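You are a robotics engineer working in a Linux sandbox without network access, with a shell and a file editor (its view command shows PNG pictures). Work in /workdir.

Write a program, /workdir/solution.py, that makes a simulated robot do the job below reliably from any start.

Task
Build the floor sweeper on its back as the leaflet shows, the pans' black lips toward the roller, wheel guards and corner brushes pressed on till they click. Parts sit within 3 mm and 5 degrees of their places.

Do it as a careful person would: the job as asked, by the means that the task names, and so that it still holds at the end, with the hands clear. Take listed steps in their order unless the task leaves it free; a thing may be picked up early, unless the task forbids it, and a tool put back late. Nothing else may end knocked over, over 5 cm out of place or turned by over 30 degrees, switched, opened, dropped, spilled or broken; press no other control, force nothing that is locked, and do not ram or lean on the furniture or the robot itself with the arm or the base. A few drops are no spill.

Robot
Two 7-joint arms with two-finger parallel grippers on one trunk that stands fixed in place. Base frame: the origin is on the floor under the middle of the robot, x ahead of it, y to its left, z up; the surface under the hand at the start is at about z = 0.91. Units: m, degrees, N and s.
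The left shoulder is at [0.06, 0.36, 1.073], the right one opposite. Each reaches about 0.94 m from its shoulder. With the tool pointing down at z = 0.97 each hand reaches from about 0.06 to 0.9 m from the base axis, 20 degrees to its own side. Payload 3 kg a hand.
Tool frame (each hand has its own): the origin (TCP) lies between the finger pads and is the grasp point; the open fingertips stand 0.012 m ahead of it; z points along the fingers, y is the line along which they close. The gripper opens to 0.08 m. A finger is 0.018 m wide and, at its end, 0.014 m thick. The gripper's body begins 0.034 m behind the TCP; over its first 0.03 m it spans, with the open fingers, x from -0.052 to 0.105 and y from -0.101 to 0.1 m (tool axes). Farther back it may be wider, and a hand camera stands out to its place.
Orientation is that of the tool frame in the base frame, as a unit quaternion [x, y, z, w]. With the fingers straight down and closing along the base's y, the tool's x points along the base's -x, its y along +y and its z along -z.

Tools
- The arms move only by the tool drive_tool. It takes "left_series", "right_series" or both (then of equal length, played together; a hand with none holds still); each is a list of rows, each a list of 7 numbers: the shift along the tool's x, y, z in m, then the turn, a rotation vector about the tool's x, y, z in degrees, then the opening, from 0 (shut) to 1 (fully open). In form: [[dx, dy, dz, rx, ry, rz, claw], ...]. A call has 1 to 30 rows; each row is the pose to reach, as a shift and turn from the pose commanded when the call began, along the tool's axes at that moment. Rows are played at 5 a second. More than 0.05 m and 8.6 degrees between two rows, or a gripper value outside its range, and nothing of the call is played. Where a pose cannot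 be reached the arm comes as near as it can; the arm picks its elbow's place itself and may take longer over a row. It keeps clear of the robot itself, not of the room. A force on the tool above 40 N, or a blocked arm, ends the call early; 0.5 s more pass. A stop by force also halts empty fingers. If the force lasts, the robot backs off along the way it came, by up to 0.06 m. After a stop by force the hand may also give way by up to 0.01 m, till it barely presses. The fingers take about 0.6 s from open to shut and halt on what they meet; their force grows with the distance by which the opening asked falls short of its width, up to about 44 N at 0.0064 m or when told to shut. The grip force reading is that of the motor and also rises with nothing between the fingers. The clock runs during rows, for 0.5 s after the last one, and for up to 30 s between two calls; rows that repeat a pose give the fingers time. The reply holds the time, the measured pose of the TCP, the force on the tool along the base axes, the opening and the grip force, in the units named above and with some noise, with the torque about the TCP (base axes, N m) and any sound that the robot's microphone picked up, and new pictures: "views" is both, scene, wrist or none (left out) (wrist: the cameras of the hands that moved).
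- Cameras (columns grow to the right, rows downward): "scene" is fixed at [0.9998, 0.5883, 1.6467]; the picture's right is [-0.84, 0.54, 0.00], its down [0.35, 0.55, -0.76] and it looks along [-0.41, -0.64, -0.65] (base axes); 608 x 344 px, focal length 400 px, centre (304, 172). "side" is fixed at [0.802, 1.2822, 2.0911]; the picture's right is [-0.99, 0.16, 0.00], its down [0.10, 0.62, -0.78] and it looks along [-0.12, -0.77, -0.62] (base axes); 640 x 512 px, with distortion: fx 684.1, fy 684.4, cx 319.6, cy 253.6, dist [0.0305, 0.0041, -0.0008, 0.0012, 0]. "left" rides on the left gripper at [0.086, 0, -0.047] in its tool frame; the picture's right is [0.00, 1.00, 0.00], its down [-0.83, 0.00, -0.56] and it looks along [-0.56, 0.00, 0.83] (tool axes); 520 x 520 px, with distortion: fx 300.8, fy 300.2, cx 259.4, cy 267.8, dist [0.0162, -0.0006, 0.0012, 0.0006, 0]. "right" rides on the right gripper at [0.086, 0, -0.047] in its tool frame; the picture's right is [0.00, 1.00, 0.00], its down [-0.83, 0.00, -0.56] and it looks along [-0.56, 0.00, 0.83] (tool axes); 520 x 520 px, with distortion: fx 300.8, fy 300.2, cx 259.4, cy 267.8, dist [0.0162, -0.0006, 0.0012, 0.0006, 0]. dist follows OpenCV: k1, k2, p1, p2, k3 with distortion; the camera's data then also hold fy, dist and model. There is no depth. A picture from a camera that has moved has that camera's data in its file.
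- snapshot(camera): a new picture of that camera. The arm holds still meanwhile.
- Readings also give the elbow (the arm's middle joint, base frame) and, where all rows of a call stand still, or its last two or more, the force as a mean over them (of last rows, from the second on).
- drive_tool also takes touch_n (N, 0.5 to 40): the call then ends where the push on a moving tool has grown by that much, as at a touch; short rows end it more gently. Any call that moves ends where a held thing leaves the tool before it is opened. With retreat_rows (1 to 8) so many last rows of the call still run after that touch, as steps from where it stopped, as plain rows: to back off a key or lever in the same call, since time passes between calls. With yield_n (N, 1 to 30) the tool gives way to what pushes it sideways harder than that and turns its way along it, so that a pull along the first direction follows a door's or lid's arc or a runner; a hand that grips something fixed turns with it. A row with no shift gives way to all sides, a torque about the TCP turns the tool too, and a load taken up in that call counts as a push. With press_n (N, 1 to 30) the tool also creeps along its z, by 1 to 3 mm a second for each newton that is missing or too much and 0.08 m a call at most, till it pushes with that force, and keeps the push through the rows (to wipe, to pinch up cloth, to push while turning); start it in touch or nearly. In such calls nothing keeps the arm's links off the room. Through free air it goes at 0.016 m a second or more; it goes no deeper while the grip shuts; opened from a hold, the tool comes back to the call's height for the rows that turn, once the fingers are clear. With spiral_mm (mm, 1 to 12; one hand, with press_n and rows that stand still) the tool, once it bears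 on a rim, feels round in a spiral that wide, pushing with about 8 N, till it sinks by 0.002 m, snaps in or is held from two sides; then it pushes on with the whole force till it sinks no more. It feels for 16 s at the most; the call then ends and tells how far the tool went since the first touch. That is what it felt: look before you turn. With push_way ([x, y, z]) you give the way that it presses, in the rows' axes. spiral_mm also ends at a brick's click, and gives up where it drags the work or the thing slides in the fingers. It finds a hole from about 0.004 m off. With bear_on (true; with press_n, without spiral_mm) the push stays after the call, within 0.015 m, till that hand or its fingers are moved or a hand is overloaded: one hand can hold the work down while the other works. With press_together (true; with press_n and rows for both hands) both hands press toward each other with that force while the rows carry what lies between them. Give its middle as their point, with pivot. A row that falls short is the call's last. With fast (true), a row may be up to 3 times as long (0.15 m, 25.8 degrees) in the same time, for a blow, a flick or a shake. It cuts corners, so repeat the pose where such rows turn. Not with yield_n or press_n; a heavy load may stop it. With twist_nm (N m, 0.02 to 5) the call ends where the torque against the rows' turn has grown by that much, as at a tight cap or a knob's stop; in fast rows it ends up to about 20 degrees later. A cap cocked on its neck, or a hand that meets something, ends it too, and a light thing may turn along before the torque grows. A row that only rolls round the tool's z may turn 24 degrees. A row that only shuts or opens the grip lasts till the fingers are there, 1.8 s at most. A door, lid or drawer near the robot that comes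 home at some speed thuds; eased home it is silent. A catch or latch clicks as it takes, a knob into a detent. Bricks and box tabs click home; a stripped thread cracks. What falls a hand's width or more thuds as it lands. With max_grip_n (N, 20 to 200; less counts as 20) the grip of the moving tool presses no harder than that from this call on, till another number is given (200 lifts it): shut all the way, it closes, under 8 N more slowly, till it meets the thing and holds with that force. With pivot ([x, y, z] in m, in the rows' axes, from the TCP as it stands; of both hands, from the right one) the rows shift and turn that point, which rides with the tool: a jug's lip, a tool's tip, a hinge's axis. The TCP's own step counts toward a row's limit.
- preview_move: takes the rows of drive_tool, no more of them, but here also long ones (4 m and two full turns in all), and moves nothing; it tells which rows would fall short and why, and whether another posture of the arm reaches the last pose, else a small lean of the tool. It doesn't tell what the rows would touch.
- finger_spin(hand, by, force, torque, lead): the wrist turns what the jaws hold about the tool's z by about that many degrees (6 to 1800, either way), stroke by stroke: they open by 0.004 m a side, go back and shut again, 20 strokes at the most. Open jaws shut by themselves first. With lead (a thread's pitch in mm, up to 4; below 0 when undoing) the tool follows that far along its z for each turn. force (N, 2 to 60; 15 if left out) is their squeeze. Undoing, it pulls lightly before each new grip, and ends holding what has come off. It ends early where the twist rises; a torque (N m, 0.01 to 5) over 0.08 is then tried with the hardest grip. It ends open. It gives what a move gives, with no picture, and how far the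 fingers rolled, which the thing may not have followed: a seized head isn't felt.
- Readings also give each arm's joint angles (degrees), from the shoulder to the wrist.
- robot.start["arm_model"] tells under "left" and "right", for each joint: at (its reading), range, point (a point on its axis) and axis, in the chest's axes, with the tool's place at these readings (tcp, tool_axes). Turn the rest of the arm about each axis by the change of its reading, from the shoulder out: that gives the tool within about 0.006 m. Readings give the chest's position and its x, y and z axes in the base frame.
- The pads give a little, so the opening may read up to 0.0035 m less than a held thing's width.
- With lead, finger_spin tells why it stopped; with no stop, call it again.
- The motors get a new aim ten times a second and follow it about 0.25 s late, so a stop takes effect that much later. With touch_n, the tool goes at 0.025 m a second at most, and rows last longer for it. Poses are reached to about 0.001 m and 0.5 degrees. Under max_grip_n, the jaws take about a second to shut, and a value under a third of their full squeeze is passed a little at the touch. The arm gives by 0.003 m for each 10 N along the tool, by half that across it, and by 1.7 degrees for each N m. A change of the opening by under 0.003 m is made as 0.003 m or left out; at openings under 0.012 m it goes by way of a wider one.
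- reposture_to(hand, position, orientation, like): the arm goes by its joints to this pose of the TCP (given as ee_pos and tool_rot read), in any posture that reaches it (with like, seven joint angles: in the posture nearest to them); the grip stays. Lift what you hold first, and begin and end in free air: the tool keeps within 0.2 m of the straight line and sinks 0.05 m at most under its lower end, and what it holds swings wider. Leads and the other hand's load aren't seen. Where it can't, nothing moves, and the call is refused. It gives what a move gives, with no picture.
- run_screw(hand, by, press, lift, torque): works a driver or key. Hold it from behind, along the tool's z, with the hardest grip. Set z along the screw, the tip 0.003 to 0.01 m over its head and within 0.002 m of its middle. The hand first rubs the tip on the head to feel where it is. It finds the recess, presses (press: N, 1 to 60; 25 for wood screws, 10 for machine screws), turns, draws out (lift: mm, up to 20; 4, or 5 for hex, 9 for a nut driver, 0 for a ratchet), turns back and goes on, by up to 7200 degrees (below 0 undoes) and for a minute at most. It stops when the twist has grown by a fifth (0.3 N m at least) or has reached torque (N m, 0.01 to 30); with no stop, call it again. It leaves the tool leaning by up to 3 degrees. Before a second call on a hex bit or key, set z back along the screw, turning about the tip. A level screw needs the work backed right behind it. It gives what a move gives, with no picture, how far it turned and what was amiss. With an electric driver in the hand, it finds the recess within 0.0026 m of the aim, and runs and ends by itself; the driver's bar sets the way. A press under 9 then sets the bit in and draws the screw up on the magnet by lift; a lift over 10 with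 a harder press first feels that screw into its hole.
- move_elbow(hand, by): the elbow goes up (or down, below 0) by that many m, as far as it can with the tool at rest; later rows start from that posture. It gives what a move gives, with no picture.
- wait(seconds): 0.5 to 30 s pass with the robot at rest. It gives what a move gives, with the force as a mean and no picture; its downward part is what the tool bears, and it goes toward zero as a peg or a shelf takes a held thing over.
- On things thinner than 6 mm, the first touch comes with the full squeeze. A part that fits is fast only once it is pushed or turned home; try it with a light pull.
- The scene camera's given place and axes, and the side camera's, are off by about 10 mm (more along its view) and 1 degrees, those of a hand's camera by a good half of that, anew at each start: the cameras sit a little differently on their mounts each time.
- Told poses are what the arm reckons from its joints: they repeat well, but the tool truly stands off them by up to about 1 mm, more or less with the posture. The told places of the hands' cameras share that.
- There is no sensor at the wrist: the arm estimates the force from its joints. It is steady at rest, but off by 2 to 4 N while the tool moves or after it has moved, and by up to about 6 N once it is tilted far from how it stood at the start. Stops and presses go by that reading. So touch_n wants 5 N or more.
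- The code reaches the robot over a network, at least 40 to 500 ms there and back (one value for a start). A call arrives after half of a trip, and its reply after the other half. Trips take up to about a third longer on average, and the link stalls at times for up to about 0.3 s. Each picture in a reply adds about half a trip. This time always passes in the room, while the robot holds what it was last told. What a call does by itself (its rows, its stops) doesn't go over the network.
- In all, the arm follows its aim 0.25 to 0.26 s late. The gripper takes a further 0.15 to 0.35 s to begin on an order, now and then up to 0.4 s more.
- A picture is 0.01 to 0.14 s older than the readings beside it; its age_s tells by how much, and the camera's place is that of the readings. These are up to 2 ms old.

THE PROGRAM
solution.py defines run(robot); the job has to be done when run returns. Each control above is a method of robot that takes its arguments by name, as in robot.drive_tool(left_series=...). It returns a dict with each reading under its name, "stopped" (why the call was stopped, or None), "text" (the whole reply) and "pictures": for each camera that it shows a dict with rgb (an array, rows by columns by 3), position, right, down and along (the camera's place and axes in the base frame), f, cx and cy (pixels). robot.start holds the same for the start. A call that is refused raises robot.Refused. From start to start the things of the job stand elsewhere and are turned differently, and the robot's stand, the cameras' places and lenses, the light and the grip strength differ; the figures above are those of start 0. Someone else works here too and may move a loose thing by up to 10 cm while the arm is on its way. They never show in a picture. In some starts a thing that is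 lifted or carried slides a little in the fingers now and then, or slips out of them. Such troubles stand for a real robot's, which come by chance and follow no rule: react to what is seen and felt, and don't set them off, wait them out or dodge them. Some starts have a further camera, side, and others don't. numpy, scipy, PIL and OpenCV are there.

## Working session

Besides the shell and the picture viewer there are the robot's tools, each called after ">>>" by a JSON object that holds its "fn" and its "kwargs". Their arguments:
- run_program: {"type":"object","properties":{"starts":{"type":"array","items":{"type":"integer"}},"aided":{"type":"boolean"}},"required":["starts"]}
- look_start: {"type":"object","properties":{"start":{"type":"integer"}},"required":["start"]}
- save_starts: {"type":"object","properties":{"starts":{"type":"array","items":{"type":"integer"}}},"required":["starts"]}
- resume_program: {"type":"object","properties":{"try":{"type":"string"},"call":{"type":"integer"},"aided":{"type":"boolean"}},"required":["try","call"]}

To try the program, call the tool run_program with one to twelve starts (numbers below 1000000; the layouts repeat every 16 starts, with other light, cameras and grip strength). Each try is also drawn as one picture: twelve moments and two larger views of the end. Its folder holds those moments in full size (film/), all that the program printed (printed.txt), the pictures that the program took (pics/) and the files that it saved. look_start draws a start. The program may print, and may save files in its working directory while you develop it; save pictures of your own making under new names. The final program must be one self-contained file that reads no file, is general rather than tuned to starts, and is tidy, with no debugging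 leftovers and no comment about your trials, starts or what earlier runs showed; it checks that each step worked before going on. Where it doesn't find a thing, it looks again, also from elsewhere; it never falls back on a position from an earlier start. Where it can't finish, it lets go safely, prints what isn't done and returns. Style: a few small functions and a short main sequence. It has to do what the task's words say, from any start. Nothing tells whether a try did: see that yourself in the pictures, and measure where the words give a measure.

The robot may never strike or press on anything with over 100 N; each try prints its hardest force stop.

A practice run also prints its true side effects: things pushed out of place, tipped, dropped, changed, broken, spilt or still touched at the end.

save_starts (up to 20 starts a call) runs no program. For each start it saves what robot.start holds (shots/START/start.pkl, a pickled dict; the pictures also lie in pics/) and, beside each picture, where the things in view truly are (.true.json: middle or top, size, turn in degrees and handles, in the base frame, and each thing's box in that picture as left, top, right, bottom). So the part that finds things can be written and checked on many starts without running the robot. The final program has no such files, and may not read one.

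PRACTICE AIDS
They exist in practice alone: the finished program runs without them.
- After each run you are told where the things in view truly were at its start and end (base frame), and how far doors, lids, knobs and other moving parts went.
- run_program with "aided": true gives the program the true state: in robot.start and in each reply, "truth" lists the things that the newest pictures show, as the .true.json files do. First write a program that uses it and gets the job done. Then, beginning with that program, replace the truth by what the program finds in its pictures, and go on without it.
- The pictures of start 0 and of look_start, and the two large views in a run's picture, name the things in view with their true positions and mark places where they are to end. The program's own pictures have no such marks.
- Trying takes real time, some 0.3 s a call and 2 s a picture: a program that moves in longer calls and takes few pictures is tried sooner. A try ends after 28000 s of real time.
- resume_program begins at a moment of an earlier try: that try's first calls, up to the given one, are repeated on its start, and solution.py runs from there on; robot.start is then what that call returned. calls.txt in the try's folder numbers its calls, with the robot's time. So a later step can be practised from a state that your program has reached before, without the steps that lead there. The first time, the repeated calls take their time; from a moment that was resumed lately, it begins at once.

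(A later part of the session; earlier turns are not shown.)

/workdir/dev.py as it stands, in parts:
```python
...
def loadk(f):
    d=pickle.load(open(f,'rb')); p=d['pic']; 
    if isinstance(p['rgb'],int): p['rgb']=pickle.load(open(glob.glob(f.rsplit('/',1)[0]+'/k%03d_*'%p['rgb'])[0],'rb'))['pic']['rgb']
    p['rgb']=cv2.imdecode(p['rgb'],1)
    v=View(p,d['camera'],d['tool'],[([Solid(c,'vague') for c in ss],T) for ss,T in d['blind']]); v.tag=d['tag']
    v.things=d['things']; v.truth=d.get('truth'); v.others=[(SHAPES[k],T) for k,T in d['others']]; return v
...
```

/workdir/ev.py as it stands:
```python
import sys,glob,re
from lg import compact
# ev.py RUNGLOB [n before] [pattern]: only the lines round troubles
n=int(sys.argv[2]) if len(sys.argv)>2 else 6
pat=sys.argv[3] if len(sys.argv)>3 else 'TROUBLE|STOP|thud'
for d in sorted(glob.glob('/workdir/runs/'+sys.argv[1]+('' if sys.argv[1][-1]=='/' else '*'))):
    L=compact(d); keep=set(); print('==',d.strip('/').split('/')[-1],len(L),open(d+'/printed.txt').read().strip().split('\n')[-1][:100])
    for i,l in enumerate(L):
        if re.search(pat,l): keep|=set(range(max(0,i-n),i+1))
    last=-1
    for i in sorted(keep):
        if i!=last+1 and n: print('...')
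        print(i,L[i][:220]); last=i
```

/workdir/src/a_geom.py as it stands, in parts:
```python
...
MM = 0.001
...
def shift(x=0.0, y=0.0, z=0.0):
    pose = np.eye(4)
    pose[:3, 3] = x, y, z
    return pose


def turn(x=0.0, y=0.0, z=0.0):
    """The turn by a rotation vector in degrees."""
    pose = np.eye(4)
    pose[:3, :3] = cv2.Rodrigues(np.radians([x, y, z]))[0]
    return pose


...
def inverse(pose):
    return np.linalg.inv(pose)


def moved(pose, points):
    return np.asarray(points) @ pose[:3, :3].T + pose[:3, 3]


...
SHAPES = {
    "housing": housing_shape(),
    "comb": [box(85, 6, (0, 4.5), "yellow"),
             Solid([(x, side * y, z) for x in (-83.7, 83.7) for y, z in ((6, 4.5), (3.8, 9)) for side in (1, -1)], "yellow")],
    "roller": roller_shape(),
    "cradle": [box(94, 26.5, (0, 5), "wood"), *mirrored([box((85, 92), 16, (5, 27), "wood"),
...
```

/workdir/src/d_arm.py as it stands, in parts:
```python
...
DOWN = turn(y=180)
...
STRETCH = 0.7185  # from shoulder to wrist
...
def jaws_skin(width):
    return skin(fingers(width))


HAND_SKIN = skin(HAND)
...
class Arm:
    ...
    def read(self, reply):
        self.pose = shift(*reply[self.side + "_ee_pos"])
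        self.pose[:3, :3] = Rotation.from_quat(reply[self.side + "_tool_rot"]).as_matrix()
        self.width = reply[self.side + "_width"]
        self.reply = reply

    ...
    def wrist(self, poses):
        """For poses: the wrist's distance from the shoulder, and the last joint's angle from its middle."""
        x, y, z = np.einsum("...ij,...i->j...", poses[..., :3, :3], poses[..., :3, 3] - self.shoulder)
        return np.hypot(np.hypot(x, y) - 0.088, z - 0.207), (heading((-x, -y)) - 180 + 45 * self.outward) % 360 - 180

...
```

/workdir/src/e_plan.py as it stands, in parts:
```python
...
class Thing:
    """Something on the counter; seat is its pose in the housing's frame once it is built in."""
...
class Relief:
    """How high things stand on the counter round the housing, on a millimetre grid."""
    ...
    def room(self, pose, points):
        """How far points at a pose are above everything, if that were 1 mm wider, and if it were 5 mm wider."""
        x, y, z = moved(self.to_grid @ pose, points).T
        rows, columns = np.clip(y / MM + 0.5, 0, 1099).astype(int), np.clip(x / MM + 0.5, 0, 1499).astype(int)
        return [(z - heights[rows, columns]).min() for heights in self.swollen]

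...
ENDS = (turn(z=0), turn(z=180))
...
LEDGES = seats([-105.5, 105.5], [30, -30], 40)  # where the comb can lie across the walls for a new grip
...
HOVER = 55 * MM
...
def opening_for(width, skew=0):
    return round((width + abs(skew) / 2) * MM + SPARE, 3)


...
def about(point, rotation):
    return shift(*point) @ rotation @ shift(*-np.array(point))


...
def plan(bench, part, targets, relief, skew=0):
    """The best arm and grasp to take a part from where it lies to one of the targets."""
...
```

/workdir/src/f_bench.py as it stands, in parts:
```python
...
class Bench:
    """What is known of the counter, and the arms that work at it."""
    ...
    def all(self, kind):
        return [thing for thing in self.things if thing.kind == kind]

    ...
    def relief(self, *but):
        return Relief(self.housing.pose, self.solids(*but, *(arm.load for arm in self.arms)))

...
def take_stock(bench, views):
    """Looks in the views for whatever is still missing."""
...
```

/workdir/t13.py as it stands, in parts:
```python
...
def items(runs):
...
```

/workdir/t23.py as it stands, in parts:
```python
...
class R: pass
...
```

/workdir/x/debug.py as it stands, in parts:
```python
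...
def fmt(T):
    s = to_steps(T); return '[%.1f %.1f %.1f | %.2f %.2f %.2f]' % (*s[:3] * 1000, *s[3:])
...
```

View /workdir/v/a.png

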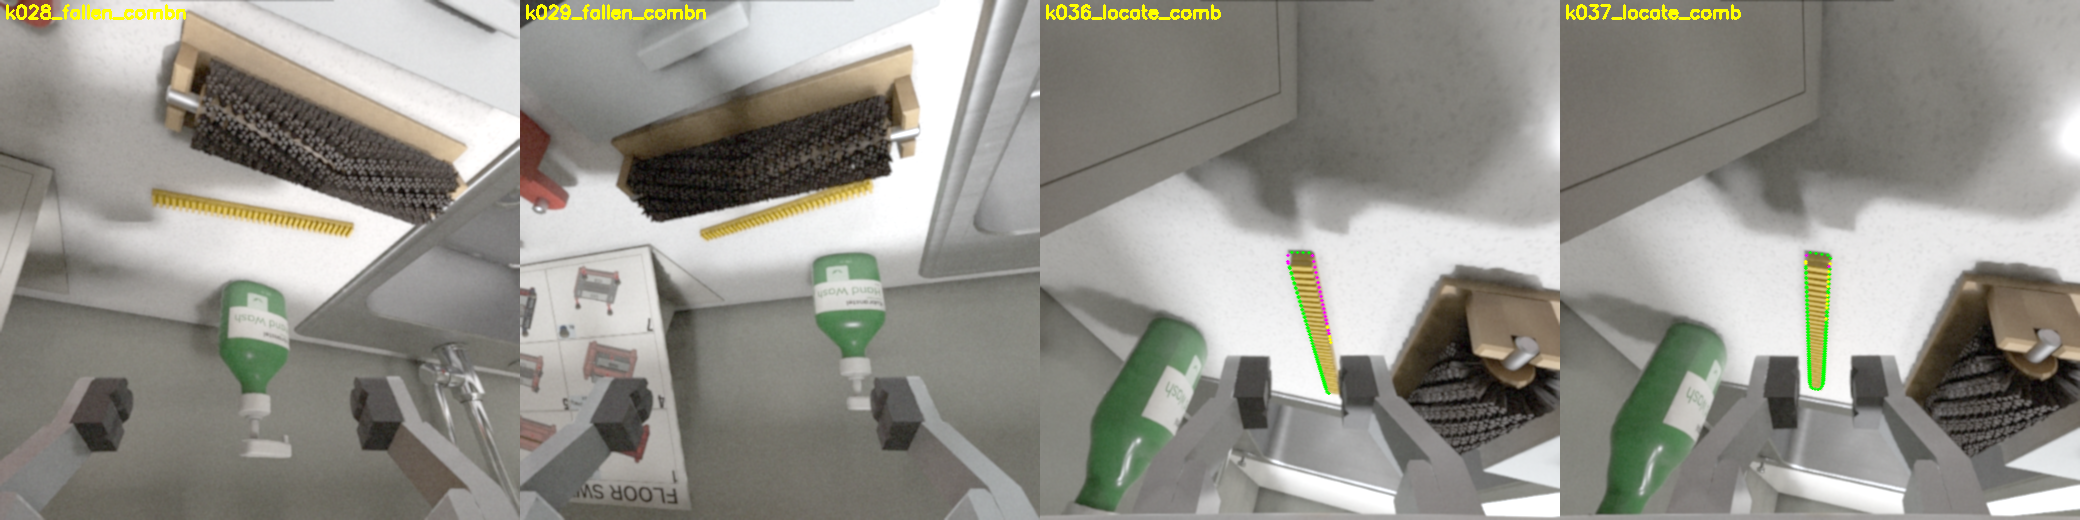

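```bash
cd /workdir; export OMP_NUM_THREADS=1; grep -h -i -A14 'soap' shots/5/pics/*.true.json | tr -d ' \n' | cut -c1-900; echo; cat > t35.py <<'E'
from t23 import *
def state0(run):
    s=int(run.split('start')[1]); L=open(f'runs/{run}/log.txt').read()
    fs=sorted(glob.glob(f'runs/{run}/k*.pkl')); fs=[f for f in fs[:60] if 'survey' in f]; n=0
    while n<len(fs) and int(fs[n].split('/k')[1][:3])==n: n+=1
    vs=[loadk(f) for f in fs[:n]]; th=vs[0].things
    r=R(); r.start=pickle.load(open(f'shots/{s%16}/start.pkl','rb')); b=Bench(r); b.housing.pose=th[0][1]; b.things+=[Thing(k,T) for k,T in th[1:]]
    b.active=b.arms[0]; take_stock(b,vs); return b,vs
if __name__=='__main__':
  for run in sys.argv[1:]:
    b,vs=state0(run); H=b.housing.pose; c=b.all('comb')[0]; pickle.dump([(t.kind,t.pose) for t in b.things],open('/tmp/st_%s.pkl'%run,'wb'))
    print(run,[(a.side,(moved(inverse(H),a.shoulder)*1000).round()) for a in b.arms])
    for t in b.things: print('  ',t.kind,fmt(inverse(H)@t.pose)) if t.kind in('comb','leaflet','bottle','roller') else 0
    for drop in ([],['bottle'],['leaflet'],['roller'],['roller','cradle']):
        rel=b.relief(c,*[t for t in b.things if t.kind in drop])
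        for tg in (LEDGES,):
            P=plan(b,c,tg,rel); print('  ',drop,round(P.cost,1),P.arm and (P.arm.side,fmt(P.grasp),fmt(P.twin)),flush=True)
E
timeout 550 python3 t35.py 020_start69 018_start37
```

```text
020_start69 [('left', array([ 162., -613.,  163.])), ('right', array([628., -65., 163.]))]
   leaflet [104.0 242.5 0.0 | 0.00 0.00 4.02]
   bottle [-290.7 290.1 0.0 | 0.00 0.00 0.02]
   roller [-258.2 120.2 30.9 | -0.03 0.44 5.28]
   comb [-253.2 205.6 0.0 | -0.01 0.00 14.28]
   [] inf None
   ['bottle'] inf None
   ['leaflet'] 8.2 ('right', '[-80.0 0.0 15.9 | 0.00 160.00 0.00]', '[0.0 0.0 0.0 | 0.00 0.00 180.00]')
   ['roller'] inf None
   ['roller', 'cradle'] inf None
018_start37 [('left', array([ 162., -613.,  163.])), ('right', array([628., -65., 163.]))]
   leaflet [105.3 248.3 0.0 | 0.00 0.00 3.88]
   bottle [-284.4 286.8 0.0 | 0.00 0.00 -0.12]
   roller [-255.3 122.0 31.1 | -0.01 0.27 4.99]
   comb [-253.1 207.0 0.1 | -0.01 0.02 14.16]
   [] inf None
   ['bottle'] inf None
   ['leaflet'] 8.2 ('right', '[-80.0 0.0 15.9 | 0.00 160.00 0.00]', '[0.0 0.0 0.0 | 0.00 0.00 180.00]')
   ['roller'] inf None
   ['roller', 'cradle'] inf None
```

```bash
cd /workdir; export OMP_NUM_THREADS=1; cat > t36.py <<'E'
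from t23 import *
def load(run):
    s=int(run.split('start')[1]); th=pickle.load(open('/tmp/st_%s.pkl'%run,'rb'))
    r=R(); r.start=pickle.load(open(f'shots/{s%16}/start.pkl','rb')); b=Bench(r); b.housing.pose=th[0][1]; b.things+=[Thing(k,T) for k,T in th[1:]]; b.active=b.arms[0]; return b
if __name__=='__main__':
    b=load(sys.argv[1]); H=b.housing.pose; c=b.all('comb')[0]; arm=b.arms[1]
    L=b.all('leaflet')[0]
    rel={'sheet':Relief(H,[(SHAPES['leaflet'][:1],L.pose)]),'wall':Relief(H,[(SHAPES['leaflet'][1:],L.pose)])}
    for k in('bottle','roller','cradle','housing'): rel[k]=Relief(H,[(SHAPES[k],t.pose) for t in b.all(k)])
    for off in (80,70,60):
      for end in ENDS:
        for lean in range(-5,50,5):
            pose=turn(y=lean)@end@DOWN; h=1.5+3-moved(pose,[(-9,0,12),(9,0,12)])[:,2].min(); T=c.pose@shift(off*MM,0,h*MM)@pose
            d,tw=arm.wrist(T)
            if d<0.73: print(off,'end',int(end[0,0]),'lean',lean,'dist %.0f tw %.0f'%(d*1000,tw),{k:round(min(r.room(T@shift(z=-bk),HAND_SKIN)[0] for bk in(0,.02,HOVER))*1000) for k,r in rel.items()})
E
python3 t36.py 020_start69; python3 - <<'E'
import json,glob
for f in glob.glob('/workdir/shots/5/pics/*.true.json'):
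    for t in json.load(open(f))['things']:
        if 'leaflet' in t['name'] or 'soap' in t['name']: print(t)
E
```

```text
80 end 1 lean 15 dist 726 tw 172 {'sheet': 8, 'wall': 46, 'bottle': 46, 'roller': 46, 'cradle': 46, 'housing': 46}
80 end 1 lean 20 dist 713 tw 173 {'sheet': -74, 'wall': 41, 'bottle': 41, 'roller': 41, 'cradle': 41, 'housing': 41}
80 end 1 lean 25 dist 701 tw 175 {'sheet': -110, 'wall': 35, 'bottle': 35, 'roller': 35, 'cradle': 35, 'housing': 35}
80 end 1 lean 30 dist 690 tw 177 {'sheet': -133, 'wall': 30, 'bottle': 30, 'roller': 30, 'cradle': 30, 'housing': 30}
80 end 1 lean 35 dist 681 tw 179 {'sheet': -147, 'wall': 24, 'bottle': 24, 'roller': 24, 'cradle': 24, 'housing': 24}
80 end 1 lean 40 dist 673 tw -178 {'sheet': -161, 'wall': 18, 'bottle': 18, 'roller': 18, 'cradle': 18, 'housing': 18}
80 end 1 lean 45 dist 666 tw -175 {'sheet': -171, 'wall': 12, 'bottle': 12, 'roller': 12, 'cradle': 12, 'housing': 12}
80 end -1 lean 15 dist 726 tw -8 {'sheet': -43, 'wall': 36, 'bottle': 36, 'roller': 36, 'cradle': 36, 'housing': 36}
80 end -1 lean 20 dist 713 tw -7 {'sheet': -74, 'wall': 26, 'bottle': 26, 'roller': 26, 'cradle': 26, 'housing': 26}
80 end -1 lean 25 dist 701 tw -5 {'sheet': -110, 'wall': 17, 'bottle': 17, 'roller': 17, 'cradle': 17, 'housing': 17}
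80 end -1 lean 30 dist 690 tw -3 {'sheet': -133, 'wall': 7, 'bottle': 7, 'roller': 7, 'cradle': 7, 'housing': 7}
80 end -1 lean 35 dist 681 tw -1 {'sheet': -147, 'wall': -3, 'bottle': -3, 'roller': -3, 'cradle': -3, 'housing': -3}
80 end -1 lean 40 dist 673 tw 2 {'sheet': -159, 'wall': -13, 'bottle': -13, 'roller': -13, 'cradle': -13, 'housing': -13}
80 end -1 lean 45 dist 666 tw 5 {'sheet': -170, 'wall': -23, 'bottle': -23, 'roller': -23, 'cradle': -23, 'housing': -23}
70 end 1 lean 20 dist 721 tw 172 {'sheet': -3, 'wall': 41, 'bottle': 41, 'roller': 23, 'cradle': 24, 'housing': 41}
70 end 1 lean 25 dist 709 tw 174 {'sheet': -86, 'wall': 35, 'bottle': 35, 'roller': 35, 'cradle': 35, 'housing': 35}
70 end 1 lean 30 dist 698 tw 176 {'sheet': -116, 'wall': 30, 'bottle': 30, 'roller': 30, 'cradle': 30, 'housing': 30}
70 end 1 lean 35 dist 689 tw 178 {'sheet': -132, 'wall': 24, 'bottle': 24, 'roller': 24, 'cradle': 24, 'housing': 24}
70 end 1 lean 40 dist 680 tw -179 {'sheet': -150, 'wall': 18, 'bottle': 18, 'roller': 18, 'cradle': 18, 'housing': 18}
70 end 1 lean 45 dist 673 tw -175 {'sheet': -163, 'wall': 12, 'bottle': 12, 'roller': 12, 'cradle': 12, 'housing': 12}
70 end -1 lean 20 dist 721 tw -8 {'sheet': -50, 'wall': 26, 'bottle': 26, 'roller': 23, 'cradle': 26, 'housing': 26}
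70 end -1 lean 25 dist 709 tw -6 {'sheet': -86, 'wall': 17, 'bottle': 17, 'roller': 17, 'cradle': 17, 'housing': 17}
70 end -1 lean 30 dist 698 tw -4 {'sheet': -116, 'wall': 7, 'bottle': 7, 'roller': 7, 'cradle': 7, 'housing': 7}
70 end -1 lean 35 dist 689 tw -2 {'sheet': -132, 'wall': -3, 'bottle': -3, 'roller': -3, 'cradle': -3, 'housing': -3}
70 end -1 lean 40 dist 680 tw 1 {'sheet': -151, 'wall': -13, 'bottle': -13, 'roller': -13, 'cradle': -13, 'housing': -13}
70 end -1 lean 45 dist 673 tw 5 {'sheet': -163, 'wall': -23, 'bottle': -23, 'roller': -23, 'cradle': -23, 'housing': -23}
60 end 1 lean 20 dist 729 tw 172 {'sheet': 41, 'wall': 41, 'bottle': 41, 'roller': 20, 'cradle': 20, 'housing': 41}
60 end 1 lean 25 dist 717 tw 174 {'sheet': -32, 'wall': 35, 'bottle': 35, 'roller': 21, 'cradle': 20, 'housing': 35}
60 end 1 lean 30 dist 706 tw 176 {'sheet': -94, 'wall': 30, 'bottle': 30, 'roller': 21, 'cradle': 23, 'housing': 30}
60 end 1 lean 35 dist 697 tw 178 {'sheet': -114, 'wall': 24, 'bottle': 24, 'roller': 23, 'cradle': 23, 'housing': 24}
60 end 1 lean 40 dist 688 tw -179 {'sheet': -138, 'wall': 18, 'bottle': 18, 'roller': 18, 'cradle': 18, 'housing': 18}
60 end 1 lean 45 dist 681 tw -176 {'sheet': -152, 'wall': 12, 'bottle': 12, 'roller': 12, 'cradle': 12, 'housing': 12}
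60 end -1 lean 20 dist 729 tw -8 {'sheet': -47, 'wall': 26, 'bottle': 26, 'roller': 20, 'cradle': 19, 'housing': 26}
60 end -1 lean 25 dist 717 tw -6 {'sheet': -57, 'wall': 17, 'bottle': 17, 'roller': 17, 'cradle': 17, 'housing': 17}
60 end -1 lean 30 dist 706 tw -4 {'sheet': -94, 'wall': 7, 'bottle': 7, 'roller': 7, 'cradle': 7, 'housing': 7}
60 end -1 lean 35 dist 697 tw -2 {'sheet': -114, 'wall': -3, 'bottle': -3, 'roller': -3, 'cradle': -3, 'housing': -3}
60 end -1 lean 40 dist 688 tw 1 {'sheet': -138, 'wall': -13, 'bottle': -13, 'roller': -13, 'cradle': -13, 'housing': -13}
60 end -1 lean 45 dist 681 tw 4 {'sheet': -153, 'wall': -23, 'bottle': -23, 'roller': -23, 'cradle': -23, 'housing': -23}
{'name': 'sweeper leaflet', 'centre': [0.722, -0.325, 1.043], 'size': [0.42, 0.193, 0.265], 'yaw': -137.0, 'tilt': 0, 'foot_top_z': [0.91, 1.175], 'box': [34, 51, 240, 298]}
{'name': 'sweeper leaflet', 'centre': [0.722, -0.325, 1.043], 'size': [0.42, 0.193, 0.265], 'yaw': -137.0, 'tilt': 0, 'foot_top_z': [0.91, 1.175], 'box': [372, 0, 551, 218]}
{'name': 'sweeper leaflet', 'centre': [0.722, -0.325, 1.043], 'size': [0.42, 0.193, 0.265], 'yaw': -137.0, 'tilt': 0, 'foot_top_z': [0.91, 1.175], 'box': [-12, 164, 386, 514]}
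{'name': 'sweeper leaflet', 'centre': [0.722, -0.325, 1.043], 'size': [0.42, 0.193, 0.265], 'yaw': -137.0, 'tilt': 0, 'foot_top_z': [0.91, 1.175], 'box': [-10, 313, 19, 359]}
```

```bash
cd /workdir; export OMP_NUM_THREADS=1; cat > t37.py <<'E'
from t36 import *
b=load(sys.argv[1]); H=b.housing.pose; c=b.all('comb')[0]; arm=b.arms[1]; rel=b.relief(c)
rels={k:Relief(H,[(SHAPES[k],t.pose) for t in b.all(k)]) for k in('leaflet','bottle','roller','cradle','housing')}
for skew in range(-40,41,10):
    out=[]
    for off,end,lean,roll,hi in itertools.product((80,70,60,50),ENDS,range(10,45,5),(-12,-6,0,6,12),(0,3)):
        pose=turn(y=lean)@end@DOWN; h=1.5+hi-moved(pose,[(-9,0,12),(9,0,12)])[:,2].min()
        T=c.pose@about((off*MM,0,5.5*MM),turn(z=skew)@turn(x=roll))@shift(off*MM,0,h*MM)@pose
        d,tw=arm.wrist(T); d2=arm.wrist(T@shift(z=-.01))[0]
        if max(d,d2)<STRETCH and abs(tw)<154:
            r=np.min([rel.room(T@shift(z=-bk),HAND_SKIN) for bk in(0,.02,HOVER)],0)*1000; tips=rel.room(T,jaws_skin(opening_for(11.5,skew)))[0]*1000
            if tips>.7: out.append((min(r[0],5)+min(r[1],5)/10,off,int(end[0,0]),lean,roll,hi,round((STRETCH-d)*1000),r.round().tolist(),T))
    out.sort(key=first,reverse=True); print(skew,sum(o[0]>0.7 for o in out),*[o[1:-1] for o in out[:3]],{k:round(r.room(out[0][-1],HAND_SKIN)[0]*1000) for k,r in rels.items()} if out else '')
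E
python3 t37.py 020_start69
```

```text
-40 0 (50, -1, 25, 6, 3, 3, [-17.0, -32.0]) (50, 1, 30, 6, 3, 15, [-28.0, -44.0]) (50, -1, 30, 6, 3, 15, [-28.0, -44.0]) {'leaflet': -14, 'bottle': 15, 'roller': -17, 'cradle': 15, 'housing': 15}
-30 0 (50, 1, 25, 6, 3, 7, [-17.0, -31.0]) (50, -1, 25, 6, 3, 7, [-17.0, -33.0]) (60, 1, 20, 6, 3, 1, [-31.0, -43.0]) {'leaflet': -17, 'bottle': 33, 'roller': -17, 'cradle': 29, 'housing': 33}
-20 0 (60, -1, 20, 6, 3, 3, [-13.0, -36.0]) (60, 1, 20, 6, 3, 3, [-15.0, -36.0]) (50, 1, 25, 6, 3, 8, [-16.0, -32.0]) {'leaflet': 25, 'bottle': 25, 'roller': -13, 'cradle': 5, 'housing': 25}
-10 0 (60, -1, 20, 6, 3, 3, [-8.0, -11.0]) (50, -1, 25, 6, 3, 7, [-11.0, -18.0]) (80, -1, 15, 6, 3, 6, [-33.0, -44.0]) {'leaflet': -1, 'bottle': 25, 'roller': -8, 'cradle': 4, 'housing': 25}
0 0 (80, -1, 15, 6, 3, 4, [-35.0, -43.0]) (60, -1, 20, 6, 3, 0, [-39.0, -47.0]) (70, -1, 20, 6, 3, 9, [-44.0, -52.0]) {'leaflet': -35, 'bottle': 34, 'roller': 34, 'cradle': 34, 'housing': 34}
10 0 (80, -1, 15, 6, 3, 2, [-72.0, -80.0]) (70, -1, 20, 6, 3, 4, [-81.0, -89.0]) (80, -1, 20, 6, 3, 12, [-86.0, -94.0]) {'leaflet': -72, 'bottle': 34, 'roller': 34, 'cradle': 34, 'housing': 34}
20 0 (80, -1, 20, 6, 3, 6, [-119.0, -127.0]) (70, -1, 25, 6, 3, 6, [-129.0, -137.0]) (80, -1, 25, 6, 3, 13, [-131.0, -139.0]) {'leaflet': -119, 'bottle': 25, 'roller': 25, 'cradle': 25, 'housing': 25}
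30 0 (80, 1, 25, 6, 3, 3, [-44.0, -53.0]) (80, 1, 30, 6, 3, 7, [-63.0, -72.0]) (70, 1, 35, 6, 3, 4, [-72.0, -82.0]) {'leaflet': -32, 'bottle': 33, 'roller': 33, 'cradle': 33, 'housing': 33}
40 0 
```

```bash
cd /workdir; for r in 67 69 71 74 77; do python3 ev.py 020_start$r/ 0 'TROUBLE.*brush|SABOT.*brush|GAVE|^fallen brush|^release|plan brush.* None|gripped brush|^down|LANDED' | awk '/SABOTAGE brush/{p=1} p' | sed -E 's/ 0\.[0-9]+\([-0-9, ]+\) r-?[0-9]+ 0\.[0-9]+\([-0-9, ]+\) r-?[0-9]+ T/ T/' | cut -c1-190 | head -42; echo; done
```

```text
298 SABOTAGE brush carry 18 22
299    LANDED [-106. -116.   43.] yaw -133.0 tilt 0 [0.942, 0.966]
300    LANDED [105. 114.  45.] yaw -24.0 tilt 0 [0.942, 0.966]
301    LANDED [-56. 177.  16.] yaw -78.0 tilt 77 [0.898, 0.952]
302    LANDED [ 104. -116.   43.] yaw 39.0 tilt 0 [0.942, 0.966]
307 fallen brush [244, 245, 246, 247] round (-35, 135, 1) 0.73(-56, 178, 17) r82 0.62(-56, 177, 18) r83 T [((105, 114, 45), 0), ((-55, 176, 16), 77)]
308 plan brush right 11.9167 36.0 [0 0 0 | 0 0 0] [0 0 11.5 | 67.11 -67.11 70.65] None 0
311 gripped brush 0.0344 36.7 [0 -0.4 0.1 | -0.19 0.06 0.22]
313 release [-30.0 203.5 20.5 | 0 51.37 172.51] [-30.0 209.9 30.0 | -90.84 -90.84 -52.27]
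315 down [3.1 18.9 27.1 | -0.11 -1.11 0.90] [-2.4, 0.9, 0.7] [-0.2, 0.01, 0.33]
316 TROUBLE the brush had to be laid down anew [-32.2 162.0 89.6 | -90.73 -90.06 -51.53] 0.0432
319 fallen brush [258, 259, 260, 261] round (-35, 210, 1) 0.12(-73, 230, 41) r133 0.12(-76, 212, 10) r78 T [((-40, 112, 13), 180)]
326 TROUBLE no hand gets at the brush [-39.5 98.4 80.9 | -121.20 -123.10 -10.49] 0.0472
328 fallen brush [272, 273, 274, 275] round (-33, 109, 1) 0.75(-34, 114, 14) r178 0.74(-34, 113, 14) r177 T [((107, 114, 45), 0), ((-34, 113, 13), 180)]
329 plan brush left 21.1974 35.863 [0 0 0 | 0 0 0] [0 0 5.5 | -0.06 -0.02 -140.00] None 0
332 gripped brush 0.0276 36.3 [-0.4 0.1 -3.7 | -0.21 -0.36 0.02]
335 release [-184.8 -38.5 53.0 | 38.45 143.48 74.70] [-185.4 -38.4 53.7 | -102.37 71.48 6.02]
336 down [-0.2 -2.6 1.9 | -0.23 -0.11 0.01] [0.1, -0.2, -0.3] [0.16, 0.06, -0.05]
337 TROUBLE the brush had to be laid down anew [-207.2 -77.6 81.6 | -102.26 71.29 5.91] 0.0424
339 fallen brush [286, 287, 288, 289] round (-182, -30, -1) 0.13(-128, -21, 63) r0 0.13(-144, -33, 33) r12 T [((-105, -115, 43), 0), ((-165, 45, 12), 0)]
343 gripped brush 0.0344 37.0 [-0.2 -0.2 -0.8 | 0.02 0 0.05]
347 down [0.2 0.1 10.4 | -0.14 -0.06 0.33] [-1.3, 0.4, 0] [0.1, 0.08, -0.12]

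452 SABOTAGE brush carry 14 22
453    LANDED [-105.  117.   44.] yaw 51.0 tilt 0 [0.942, 0.966]
454    LANDED [-106. -113.   44.] yaw 91.0 tilt 0 [0.942, 0.966]
455    LANDED [35. 34. 55.] yaw 90.0 tilt 77 [0.943, 0.986]
456    LANDED [105. 116.  45.] yaw -158.0 tilt 0 [0.942, 0.966]
460 fallen brush [418, 419, 420, 421] round (81, -13, 0) 0.37(48, 23, 57) r80 0.33(41, 27, 54) r132 T [((37, 33, 55), 77), ((107, 115, 44), 0)]
461 TROUBLE no hand gets at the brush [81.8 -29.0 169.8 | -133.07 121.05 0.02] 0.0418
463 fallen brush [429, 430, 431, 432] round (48, 23, 0) 0.55(37, 31, 55) r94 0.54(35, 33, 56) r75 T [((37, 33, 55), 77), ((108, 115, 44), 0)]
464 TROUBLE no hand gets at the brush [49.4 7.1 170.0 | -129.02 124.87 0.47] 0.0418
466 fallen brush [440, 441, 442, 443] round (34, 33, 0) 0.48(36, 34, 58) r77 0.43(37, 33, 57) r78 T [((37, 33, 55), 77), ((107, 115, 44), 0)]
467 TROUBLE no hand gets at the brush [35.0 17.1 169.6 | -128.87 125.46 0.38] 0.0418
470 fallen brush [451, 452, 453, 454] round (37, 34, 0) 0.58(35, 34, 55) r80 0.46(36, 31, 54) r90 T [((37, 33, 55), 77), ((107, 115, 44), 0)]
471 TROUBLE no hand gets at the brush [37.0 18.9 170.1 | -128.80 125.66 0.48] 0.0418
474 fallen brush [462, 463, 464, 465] round (34, 34, 0) 0.57(35, 33, 55) r81 0.43(42, 27, 51) r125 T [((36, 33, 55), 77), ((107, 115, 44), 0)]
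475 TROUBLE no hand gets at the brush [35.1 18.4 169.9 | -128.50 125.92 0.15] 0.0418
478 fallen brush [473, 474, 475, 476] round (35, 34, 0) 0.59(35, 34, 55) r79 0.46(43, 27, 51) r125 T [((37, 33, 55), 77), ((107, 115, 44), 0)]
479 TROUBLE no hand gets at the brush [35.4 18.1 169.9 | -128.73 125.63 -0.05] 0.0418
480 GAVE UP brush

319 SABOTAGE brush carry 6 9
320    LANDED [-104.  115.   44.] yaw -59.0 tilt 0 [0.942, 0.966]
321    LANDED [260. 178.  12.] yaw -147.0 tilt 0 [0.91, 0.934]
322    LANDED [121. 164.  15.] yaw 13.0 tilt 77 [0.903, 0.948]
323    LANDED [381. 210.  12.] yaw -25.0 tilt 0 [0.91, 0.934]
329 fallen brush [327, 328, 329, 330] round (105, 115, 0) 0.73(121, 166, 16) r83 0.71(121, 165, 16) r83 T [((121, 164, 15), 77)]
330 plan brush left 7.659 36.0 [0 0 0 | 0 0 0] [0 0 11.5 | 81.05 81.05 -60.83] None 0
333 gripped brush 0.0343 34.5 [-0.4 0.4 -0.3 | 0.10 0.06 0.01]
336 release [150.1 144.9 42.7 | 0 39.15 175.69] [150.1 152.0 53.7 | -98.44 98.44 44.48]
337 down [0 -1.5 -2.3 | 0 -0.04 0.21] [-1.4, -2.4, -0.3] [-0.05, -0.2, 0.12]
338 TROUBLE the brush had to be laid down anew [149.7 110.0 86.2 | -98.40 98.40 44.69] 0.0432
343 fallen brush [341, 342, 343, 344] round (150, 150, 0) 0.55(151, 118, 18) r76 0.44(152, 120, 17) r73 T [((260, 178, 12), 0), ((152, 120, 15), 77)]
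344 TROUBLE no hand gets at the brush [135.7 146.5 170.3 | -20.77 178.60 0.82] 0.0432
349 fallen brush [352, 353, 354, 355] round (151, 119, 0) 0.55(152, 120, 17) r81 0.42(150, 119, 18) r70 T [((260, 178, 13), 0), ((152, 120, 15), 77)]
350 TROUBLE no hand gets at the brush [136.3 116.1 170.1 | -21.20 178.67 0.80] 0.0432
355 fallen brush [363, 364, 365, 366] round (151, 120, 0) 0.56(151, 119, 17) r83 0.55(150, 120, 18) r70 T [((260, 178, 13), 0), ((152, 120, 15), 77)]
356 TROUBLE no hand gets at the brush [137.1 116.3 170.6 | -20.97 178.70 1.28] 0.0432
361 fallen brush [374, 375, 376, 377] round (150, 120, 0) 0.53(151, 119, 17) r83 0.53(150, 120, 18) r70 T [((260, 178, 13), 0), ((151, 120, 15), 77)]
362 TROUBLE no hand gets at the brush [135.4 116.8 170.3 | -20.92 178.65 1.07] 0.0432
367 fallen brush [385, 386, 387, 388] round (150, 120, 0) 0.58(151, 120, 17) r83 0.53(150, 119, 18) r69 T [((260, 178, 13), 0), ((151, 120, 15), 77)]
368 TROUBLE no hand gets at the brush [134.7 116.5 169.9 | -21.34 178.47 0.54] 0.0432
369 GAVE UP brush
373 gripped brush 0.034 34.2 [0.1 -0.3 0.1 | -0.11 0.03 -0.27]
375 SABOTAGE brush carry 0 16
376    LANDED [-104.  114.   44.] yaw -59.0 tilt 0 [0.942, 0.966]
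377    LANDED [260. 178.  13.] yaw -147.0 tilt 0 [0.91, 0.934]
378    LANDED [151. 120.  15.] yaw 51.0 tilt 77 [0.902, 0.948]
379    LANDED [381. 211.  13.] yaw -25.0 tilt 0 [0.91, 0.934]
384 fallen brush [399, 400, 401, 402] round (227, 165, 1) 0.71(260, 179, 12) r0 0.71(260, 179, 13) r0 T [((260, 178, 13), 0), ((151, 120, 15), 77)]
388 gripped brush 0.034 33.6 [0 0.3 0.1 | -0.03 0.11 -0.10]
392 down [-0.1 -0.1 9.5 | -0.18 -0.08 -0.11] [-0.3, -1.3, 1.3] [0.04, -0.28, -0.04]
404 gripped brush 0.0347 34.3 [-0.1 -0.1 -0.1 | 0.22 0.19 -0.07]
408 down [0.3 -0.5 -0.1 | -0.25 -0.01 0.34] [-0.9, -0.4, 3.3] [0.03, -0.18, 0.05]

192 SABOTAGE brush carry 2 22
193    LANDED [ 25. 171.  12.] yaw -31.0 tilt 0 [0.91, 0.934]
194    LANDED [251. 158.  12.] yaw 9.0 tilt 0 [0.91, 0.934]
195    LANDED [238. 222.  12.] yaw -42.0 tilt 0 [0.91, 0.934]
196    LANDED [339. 259.  12.] yaw -38.0 tilt 0 [0.91, 0.934]
202 fallen brush [166, 167, 168, 169] round (11, 139, 0) 0.62(24, 170, 11) r0 0.61(24, 170, 11) r0 T [((25, 170, 12), 0)]
206 gripped brush 0.0344 29.8 [-0.5 -0.4 -0.3 | 0.16 0.31 -0.09]
210 down [-0.5 -0.3 9.2 | -0.01 -0.13 0.12] [-1.7, -0.9, 1.9] [0.04, 0.03, 0.09]
222 gripped brush 0.0342 30.3 [-0.3 -0.1 -0.1 | -0.06 -0.06 -0.22]
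224 SABOTAGE brush carry 19 22
225    LANDED [-104. -115.   44.] yaw -36.0 tilt 0 [0.942, 0.966]
226    LANDED [251. -55.  12.] yaw -166.0 tilt 180 [0.91, 0.934]
227    LANDED [237. 222.  11.] yaw -42.0 tilt 0 [0.91, 0.934]
228    LANDED [338. 259.  11.] yaw -38.0 tilt 0 [0.91, 0.934]
233 fallen brush [188, 189, 190, 191] round (132, -61, 0) 0.22(119, -43, 58) r87 0.21(118, -66, 58) r88 T [((251, -55, 12), 180)]
237 gripped brush 0.0344 29.7 [0.6 0.2 0.1 | 0.12 -0.03 0.13]
241 down [-0.2 -0.3 9.2 | 0.14 0.10 0.22] [-1.5, 1.8, 0.8] [-0.13, -0.14, -0.03]
254 gripped brush 0.0342 29.3 [-0.2 0 0 | 0.12 0.01 -0.20]
258 down [0 0.1 8.0 | -0.18 0.03 0] [-1.1, -0.3, 1.1] [0.06, -0.05, 0.09]
272 gripped brush 0.0267 30.0 [0.4 0.2 -0.6 | -0.04 -0.27 0.26]
276 down [-0.5 0.3 12.3 | 0.07 0.13 -0.26] [1.9, 1.1, 2.0] [-0.14, 0.14, -0.11]
281 down [0.7 0.4 12.7 | 0.31 0.04 0.09] [3.7, 1.6, 1.1] [-0.32, 0.23, -0.1]
286 down [0.1 0.1 12.5 | 0.01 -0.08 0.12] [2.0, 1.8, 0.5] [-0.22, 0.29, -0.09]
288 TROUBLE the brush does not go in [-105.8 114.1 67.5 | -136.84 105.94 12.44] 0.0254
290 down [0 -0.3 2.9 | -0.25 0.15 -0.23] [2.3, 0.6, 1.1] [-0.19, 0.25, -0.08]
293 fallen brush [230, 231, 232, 233] round (260, -61, 0) 0.91(252, -69, 12) r179 0.91(252, -69, 12) r177 T [((253, -68, 12), 180)]
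294 plan brush left 17.6476 35.9657 [0 0 0 | 0 0 0] [0 0.1 8.5 | -10.65 -16.72 -64.39] None 0
297 gripped brush 0.0286 29.6 [-2.1 0.4 -3.1 | 0.07 -0.05 0.21]
300 release [252.7 -74.0 90.4 | -14.03 178.57 1.82] [253.0 -72.9 89.1 | -98.00 129.93 17.00]
301 down [0 -0.1 3.0 | -0.10 0.01 -0.09] [2.5, 2.0, -0.8] [-0.2, 0.25, -0.06]
302 TROUBLE the brush had to be laid down anew [246.8 -91.7 137.2 | -97.52 130.32 16.98] 0.0424
305 fallen brush [244, 245, 246, 247] round (253, -74, 0) 0.89(257, -59, 13) r179 0.89(257, -59, 13) r179 T [((258, -57, 12), 180)]
306 plan brush left 17.7638 35.863 [0 0 0 | 0 0 0] [0 0 5.5 | 35.71 13.00 -136.16] None 0
309 gripped brush 0.0283 29.7 [0.5 -0.6 -4.2 | -0.01 -0.19 0.10]
311 release [260.6 -50.2 41.3 | 94.57 94.57 48.59] [262.5 -48.9 41.2 | -50.53 141.85 -45.17]
312 down [-0.4 -2.6 2.0 | -0.01 0.18 0.01] [1.3, 0.1, 0.9] [-0.06, 0.17, 0.14]
313 TROUBLE the brush had to be laid down anew [233.0 -28.3 79.8 | -50.01 142.01 -45.12] 0.0426
316 fallen brush [258, 259, 260, 261] round (270, -50, 0) 0.86(294, -53, 13) r178 0.86(294, -52, 13) r179 T [((294, -51, 12), 180)]
317 plan brush right 18.2089 35.863 [0 0 0 | 0 0 0] [0 0 8.5 | 5.36 14.72 -39.76] None 0
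320 gripped brush 0.0307 29.6 [0.1 0 -2.8 | 0.58 0.11 0]
323 release [265.2 -42.0 45.0 | 121.90 32.66 16.89] [263.7 -40.0 47.1 | 106.03 82.68 8.49]
324 down [-0.2 -3.1 2.0 | -0.14 -0.06 -0.16] [1.2, -1.3, 2.2] [-0.04, -0.3, -0.05]

247 SABOTAGE brush carry 10 22
248    LANDED [105. 114.  44.] yaw 80.0 tilt 0 [0.942, 0.966]
249    LANDED [-104.  114.   44.] yaw -102.0 tilt 0 [0.942, 0.966]
250    LANDED [ 105. -116.   44.] yaw 105.0 tilt 0 [0.942, 0.966]
251    LANDED [ 27. 144.  12.] yaw 83.0 tilt 180 [0.91, 0.934]
256 fallen brush [210, 211, 212, 213] round (9, 63, 0) 0.22(21, 100, 54) r78 0.20(-35, 101, 53) r79 T [((106, 114, 44), 0), ((-103, 114, 44), 0), ((29, 143, 12), 180)]
259 TROUBLE the brush is not where it was [31.8 146.4 75.0 | -178.38 -23.52 -0.23] 0.0414
261 fallen brush [222, 223, 224, 225] round (32, 147, -1) 0.85(28, 145, 11) r179 0.85(28, 145, 12) r178 T [((107, 114, 44), 0), ((-103, 114, 43), 0), ((29, 143, 11), 180)]
262 plan brush right 17.5289 35.9657 [0 0 0 | 0 0 0] [0 0.1 5.5 | 17.30 27.15 -63.39] None 0
267 gripped brush 0.0252 33.7 [1.8 0.4 -6.3 | -0.17 -0.24 -0.17]
270 release [128.1 165.4 26.2 | 70.23 -121.64 -62.29] [128.2 166.2 27.9 | 150.26 -68.55 -39.79]
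271 down [-0.8 3.6 -2.3 | 0.03 -0.05 -0.06] [-0.4, -0.1, 2.9] [-0.07, -0.03, 0.41]
272 TROUBLE the brush had to be laid down anew [155.2 164.7 79.7 | 150.34 -68.57 -39.76] 0.0432
274 fallen brush [236, 237, 238, 239] round (120, 170, -1) 0.88(103, 173, 11) r179 0.87(104, 173, 11) r178 T [((107, 114, 43), 0), ((104, 171, 11), 180)]
275 plan brush right 18.2178 35.9657 [0 0 0 | 0 0 0] [0 0 8.5 | 6.25 9.81 -64.79] None 0
280 gripped brush 0.0281 32.4 [-0.3 0.5 -4.8 | -0.09 -0.26 0.02]
283 release [98.1 185.5 44.0 | 70.12 -121.45 -62.52] [95.1 187.9 42.7 | 147.30 -73.05 -67.85]
284 down [0 -2.5 2.0 | -0.25 -0.01 -0.31] [0.4, 1.8, 3.4] [-0.27, 0.18, 0.22]
285 TROUBLE the brush had to be laid down anew [130.4 172.9 78.5 | 147.34 -72.98 -67.72] 0.0436
288 fallen brush [250, 251, 252, 253] round (90, 190, -1) 0.88(66, 203, 11) r178 0.88(66, 203, 11) r179 T [((107, 114, 43), 0), ((67, 202, 11), 180)]
289 plan brush right 17.6196 35.9657 [0 0 0 | 0 0 0] [0.1 0.2 5.5 | -15.99 25.10 63.62] None 0
292 gripped brush 0.0331 34.1 [1.1 -0.5 -1.3 | -0.02 -0.26 0.02]
295 release [66.4 204.8 97.8 | 68.92 166.10 3.47] [66.5 205.0 90.9 | -130.39 -91.27 -35.34]
296 down [0.2 0 3.0 | 0.19 -0.13 -0.08] [0.8, 0.1, 2.0] [0.26, 0.25, 0.17]
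297 TROUBLE the brush had to be laid down anew [57.1 178.7 135.3 | -130.47 -91.49 -35.12] 0.0425
299 fallen brush [264, 265, 266, 267] round (66, 205, -1) 0.25(42, 249, 16) r77 0.22(32, 248, 28) r130 T [((106, 114, 44), 0), ((23, 116, 14), 76)]
304 TROUBLE the brush is not where it was [23.1 128.9 76.8 | 135.78 -107.45 11.88] 0.0418
307 fallen brush [286, 287, 288, 289] round (27, 121, -1) 0.61(22, 117, 16) r74 0.60(21, 117, 16) r75 T [((107, 116, 43), 0), ((-102, 117, 43), 0), ((24, 118, 14), 76)]
308 TROUBLE no hand gets at the brush [10.7 120.1 169.1 | -32.60 176.93 -0.80] 0.0418
309 GAVE UP brush
```

```bash
cd /workdir; export OMP_NUM_THREADS=1; python3 lg.py 020_start65/ 18 42 | cut -c1-170; grep -n -A12 -E '^(stuck|unwound)' runs/020_start76/log.txt | grep -v -E 'k[0-9]+|review|LANDED|_rot|_force|_torque|_width|chest' | tail -32 | cut -c1-260; grep -c unwound runs/020*/log.txt
```

```text
== 020_start65
  k39 locate .61 [2.4 -10.3 -0.1 | 0.01 -0.12 7.06] T[1 0 0]
  k40 locate .65 [-1.7 0.3 0.2 | 0 0.02 7.54] T[ 3 -1 -1]
plan roller left 20.3179 41.5 [1.5 11.6 0 | -7.10 -53.94 156.64] [-45.0 0 10.9 | -177.27 0 -31.26] [0 0 34.5 | 0 0 180.00] -15
  k41 locate .69 [1.8 0 -0.1 | 0 -0.06 -0.12] T[ 1 -1 0]
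  k42 locate .75 [-0.3 -0.4 0.2 | 0 0.01 0.45] T[ 1 -1 -1]
reached [0.8 0.2 -0.9 | 0.24 0.12 -0.13] False
plan roller left 15.1406 41.5 [2.0 15.5 0 | 29.83 -3.93 -14.65] [60.0 0 9.9 | 173.87 0 -46.59] [0 0 34.5 | 0 0 0] -15
  k43 locate .68 [1.4 -7.6 -0.1 | 0 -0.09 4.07] T[1 0 0]
  k44 locate .67 [1.6 -0.9 0.5 | 0 0.03 -0.49] T[-1 1 -1]
reached [-0.6 0.8 0.5 | -0.15 -0.10 0.03] False
plan roller left 13.61 41.5 [0 0 0 | 0 -46.59 173.87] [-60.0 0 8.2 | -175.73 0 -38.96] [0 0 34.5 | 0 0 180.00] 0
  k45 locate .72 [-1.2 -6.5 0.1 | 0 -0.03 5.29] T[-1 2 -1]
  k46 locate .52 [-12.9 -0.3 0 | 0 -0.03 1.11] T[12 2 -1]
TROUBLE the roller is not where it was [-164.0 189.4 82.0 | 8.40 -150.54 -40.72] 0.0485
  k48 find .93/.94 [0.5 -4.1 -0.4 | 0.01 0.04 0.12] T[1 0 0]
review cradle 0.1593 [-4.0 -2.1 0 | 0 0 7.75]
review guard 0.9147 [-0.9 0 -0.1 | 0.01 0.08 -1.18]
fallen roller [49, 50] round (-247, 220, 0) 0.28(-267, 251, 38) r0 0.26(-246, 211, 21) r0 0.25(-247, 216, 21) r0 0.14(-221, 232, 31) r0 T [((-248, 221, 30), 8)]
plan roller left 12.1385 41.5 [0 0 0 | 0 -52.63 172.13] [-60.0 0 9.4 | -177.27 0 -31.26] [0 0 34.5 | 0 0 180.00] 0
  k53 locate .87 [-0.3 0.2 0 | 0 -0.08 -0.07] T[ 0 1 -1]
  k54 locate .86 [-1.2 0.5 0.3 | 0 -0.02 -0.91] T[ 2 0 -1]
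reached [-0.1 0.3 -0.3 | 0.09 -0.04 0.04] False
gripped roller 0.0403 31.3 [0.2 0.1 -0.4 | 0.14 0.16 -0.05]
SABOTAGE roller carry 4 22
89-right_ee_pos: [0.1695, -0.6607, 1.0927]
--
167:stuck [-6.1 -215.2 -0.6 | -0.11 0.03 -1.54] clock: 446.1
168-left_ee_pos: [0.5266, 0.3415, 1.0302]
171-left_mean force: [0.23, -1.47, 3.22]
175-left_joint angles: [-25.4, -12.3, 27.0, 137.3, 6.7, 53.8, -1.7]
176-left_elbow: [0.0801, 0.3282, 1.3972]
177-right_ee_pos: [0.1695, -0.6607, 1.0927]
--
265:stuck [-196.9 -19.1 0.0 | 0.35 0.04 -3.92] clock: 667.7
266-left_ee_pos: [0.4432, 0.3605, 1.0031]
269-left_mean force: [0.18, 0.66, 2.9]
273-left_joint angles: [-7.5, -23.9, 7.5, 154.0, 4.0, 49.7, -89.8]
274-left_elbow: [0.009, 0.3421, 1.3948]
275-right_ee_pos: [0.1694, -0.6607, 1.0927]
--
457:stuck [1.1 114.0 -2.0 | 2.26 -0.58 -5.17] clock: 1381.1
458-left_ee_pos: [0.5052, 0.7431, 1.0822]
464-left_joint angles: [-163.8, -47.7, 93.0, 94.1, 55.7, 102.8, 23.1]
465-left_elbow: [0.3101, 0.373, 1.2818]
466-left hand out of reach, approached as far as the arm can: row 1 (row 1: joint 1 at its end (1 is at the shoulder); short by 0.036 m and 2.0 degrees)
467-right_ee_pos: [0.1693, -0.6609, 1.0927]
--
480:unwound left [-148.8, -41.4, 79.7, 96.7, 42.4, 101.7, 22.3] [-154.8 -263.4 117.5 | -0.04 10.12 -22.95] stopped (left hand): the arm was blocked; the commanded pose is now the measured one
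481-short [29.4 79.8 -43.1 | -0.98 -5.14 -0.87]
482-short [30.4 78.2 -43.1 | -0.98 -5.31 -0.87]
483:stuck [30.8 77.2 -42.4 | -0.90 -5.38 -0.85] clock: 1389.1
484-left_ee_pos: [0.5424, 0.7301, 1.1304]
490-left_joint angles: [-163.9, -47.3, 93.0, 84.3, 52.5, 105.4, 25.5]
491-left_elbow: [0.3091, 0.3739, 1.2839]
492-left hand out of reach, approached as far as the arm can: row 1 (row 1: joint 1 at its end (1 is at the shoulder); short by 0.03 m and 2.0 degrees)
493-right_ee_pos: [0.1692, -0.661, 1.0927]
runs/020_start64/log.txt:0
runs/020_start65/log.txt:0
runs/020_start66/log.txt:0
runs/020_start67/log.txt:0
runs/020_start69/log.txt:0
runs/020_start71/log.txt:1
runs/020_start74/log.txt:0
runs/020_start75/log.txt:0
runs/020_start76/log.txt:1
runs/020_start77/log.txt:0
```

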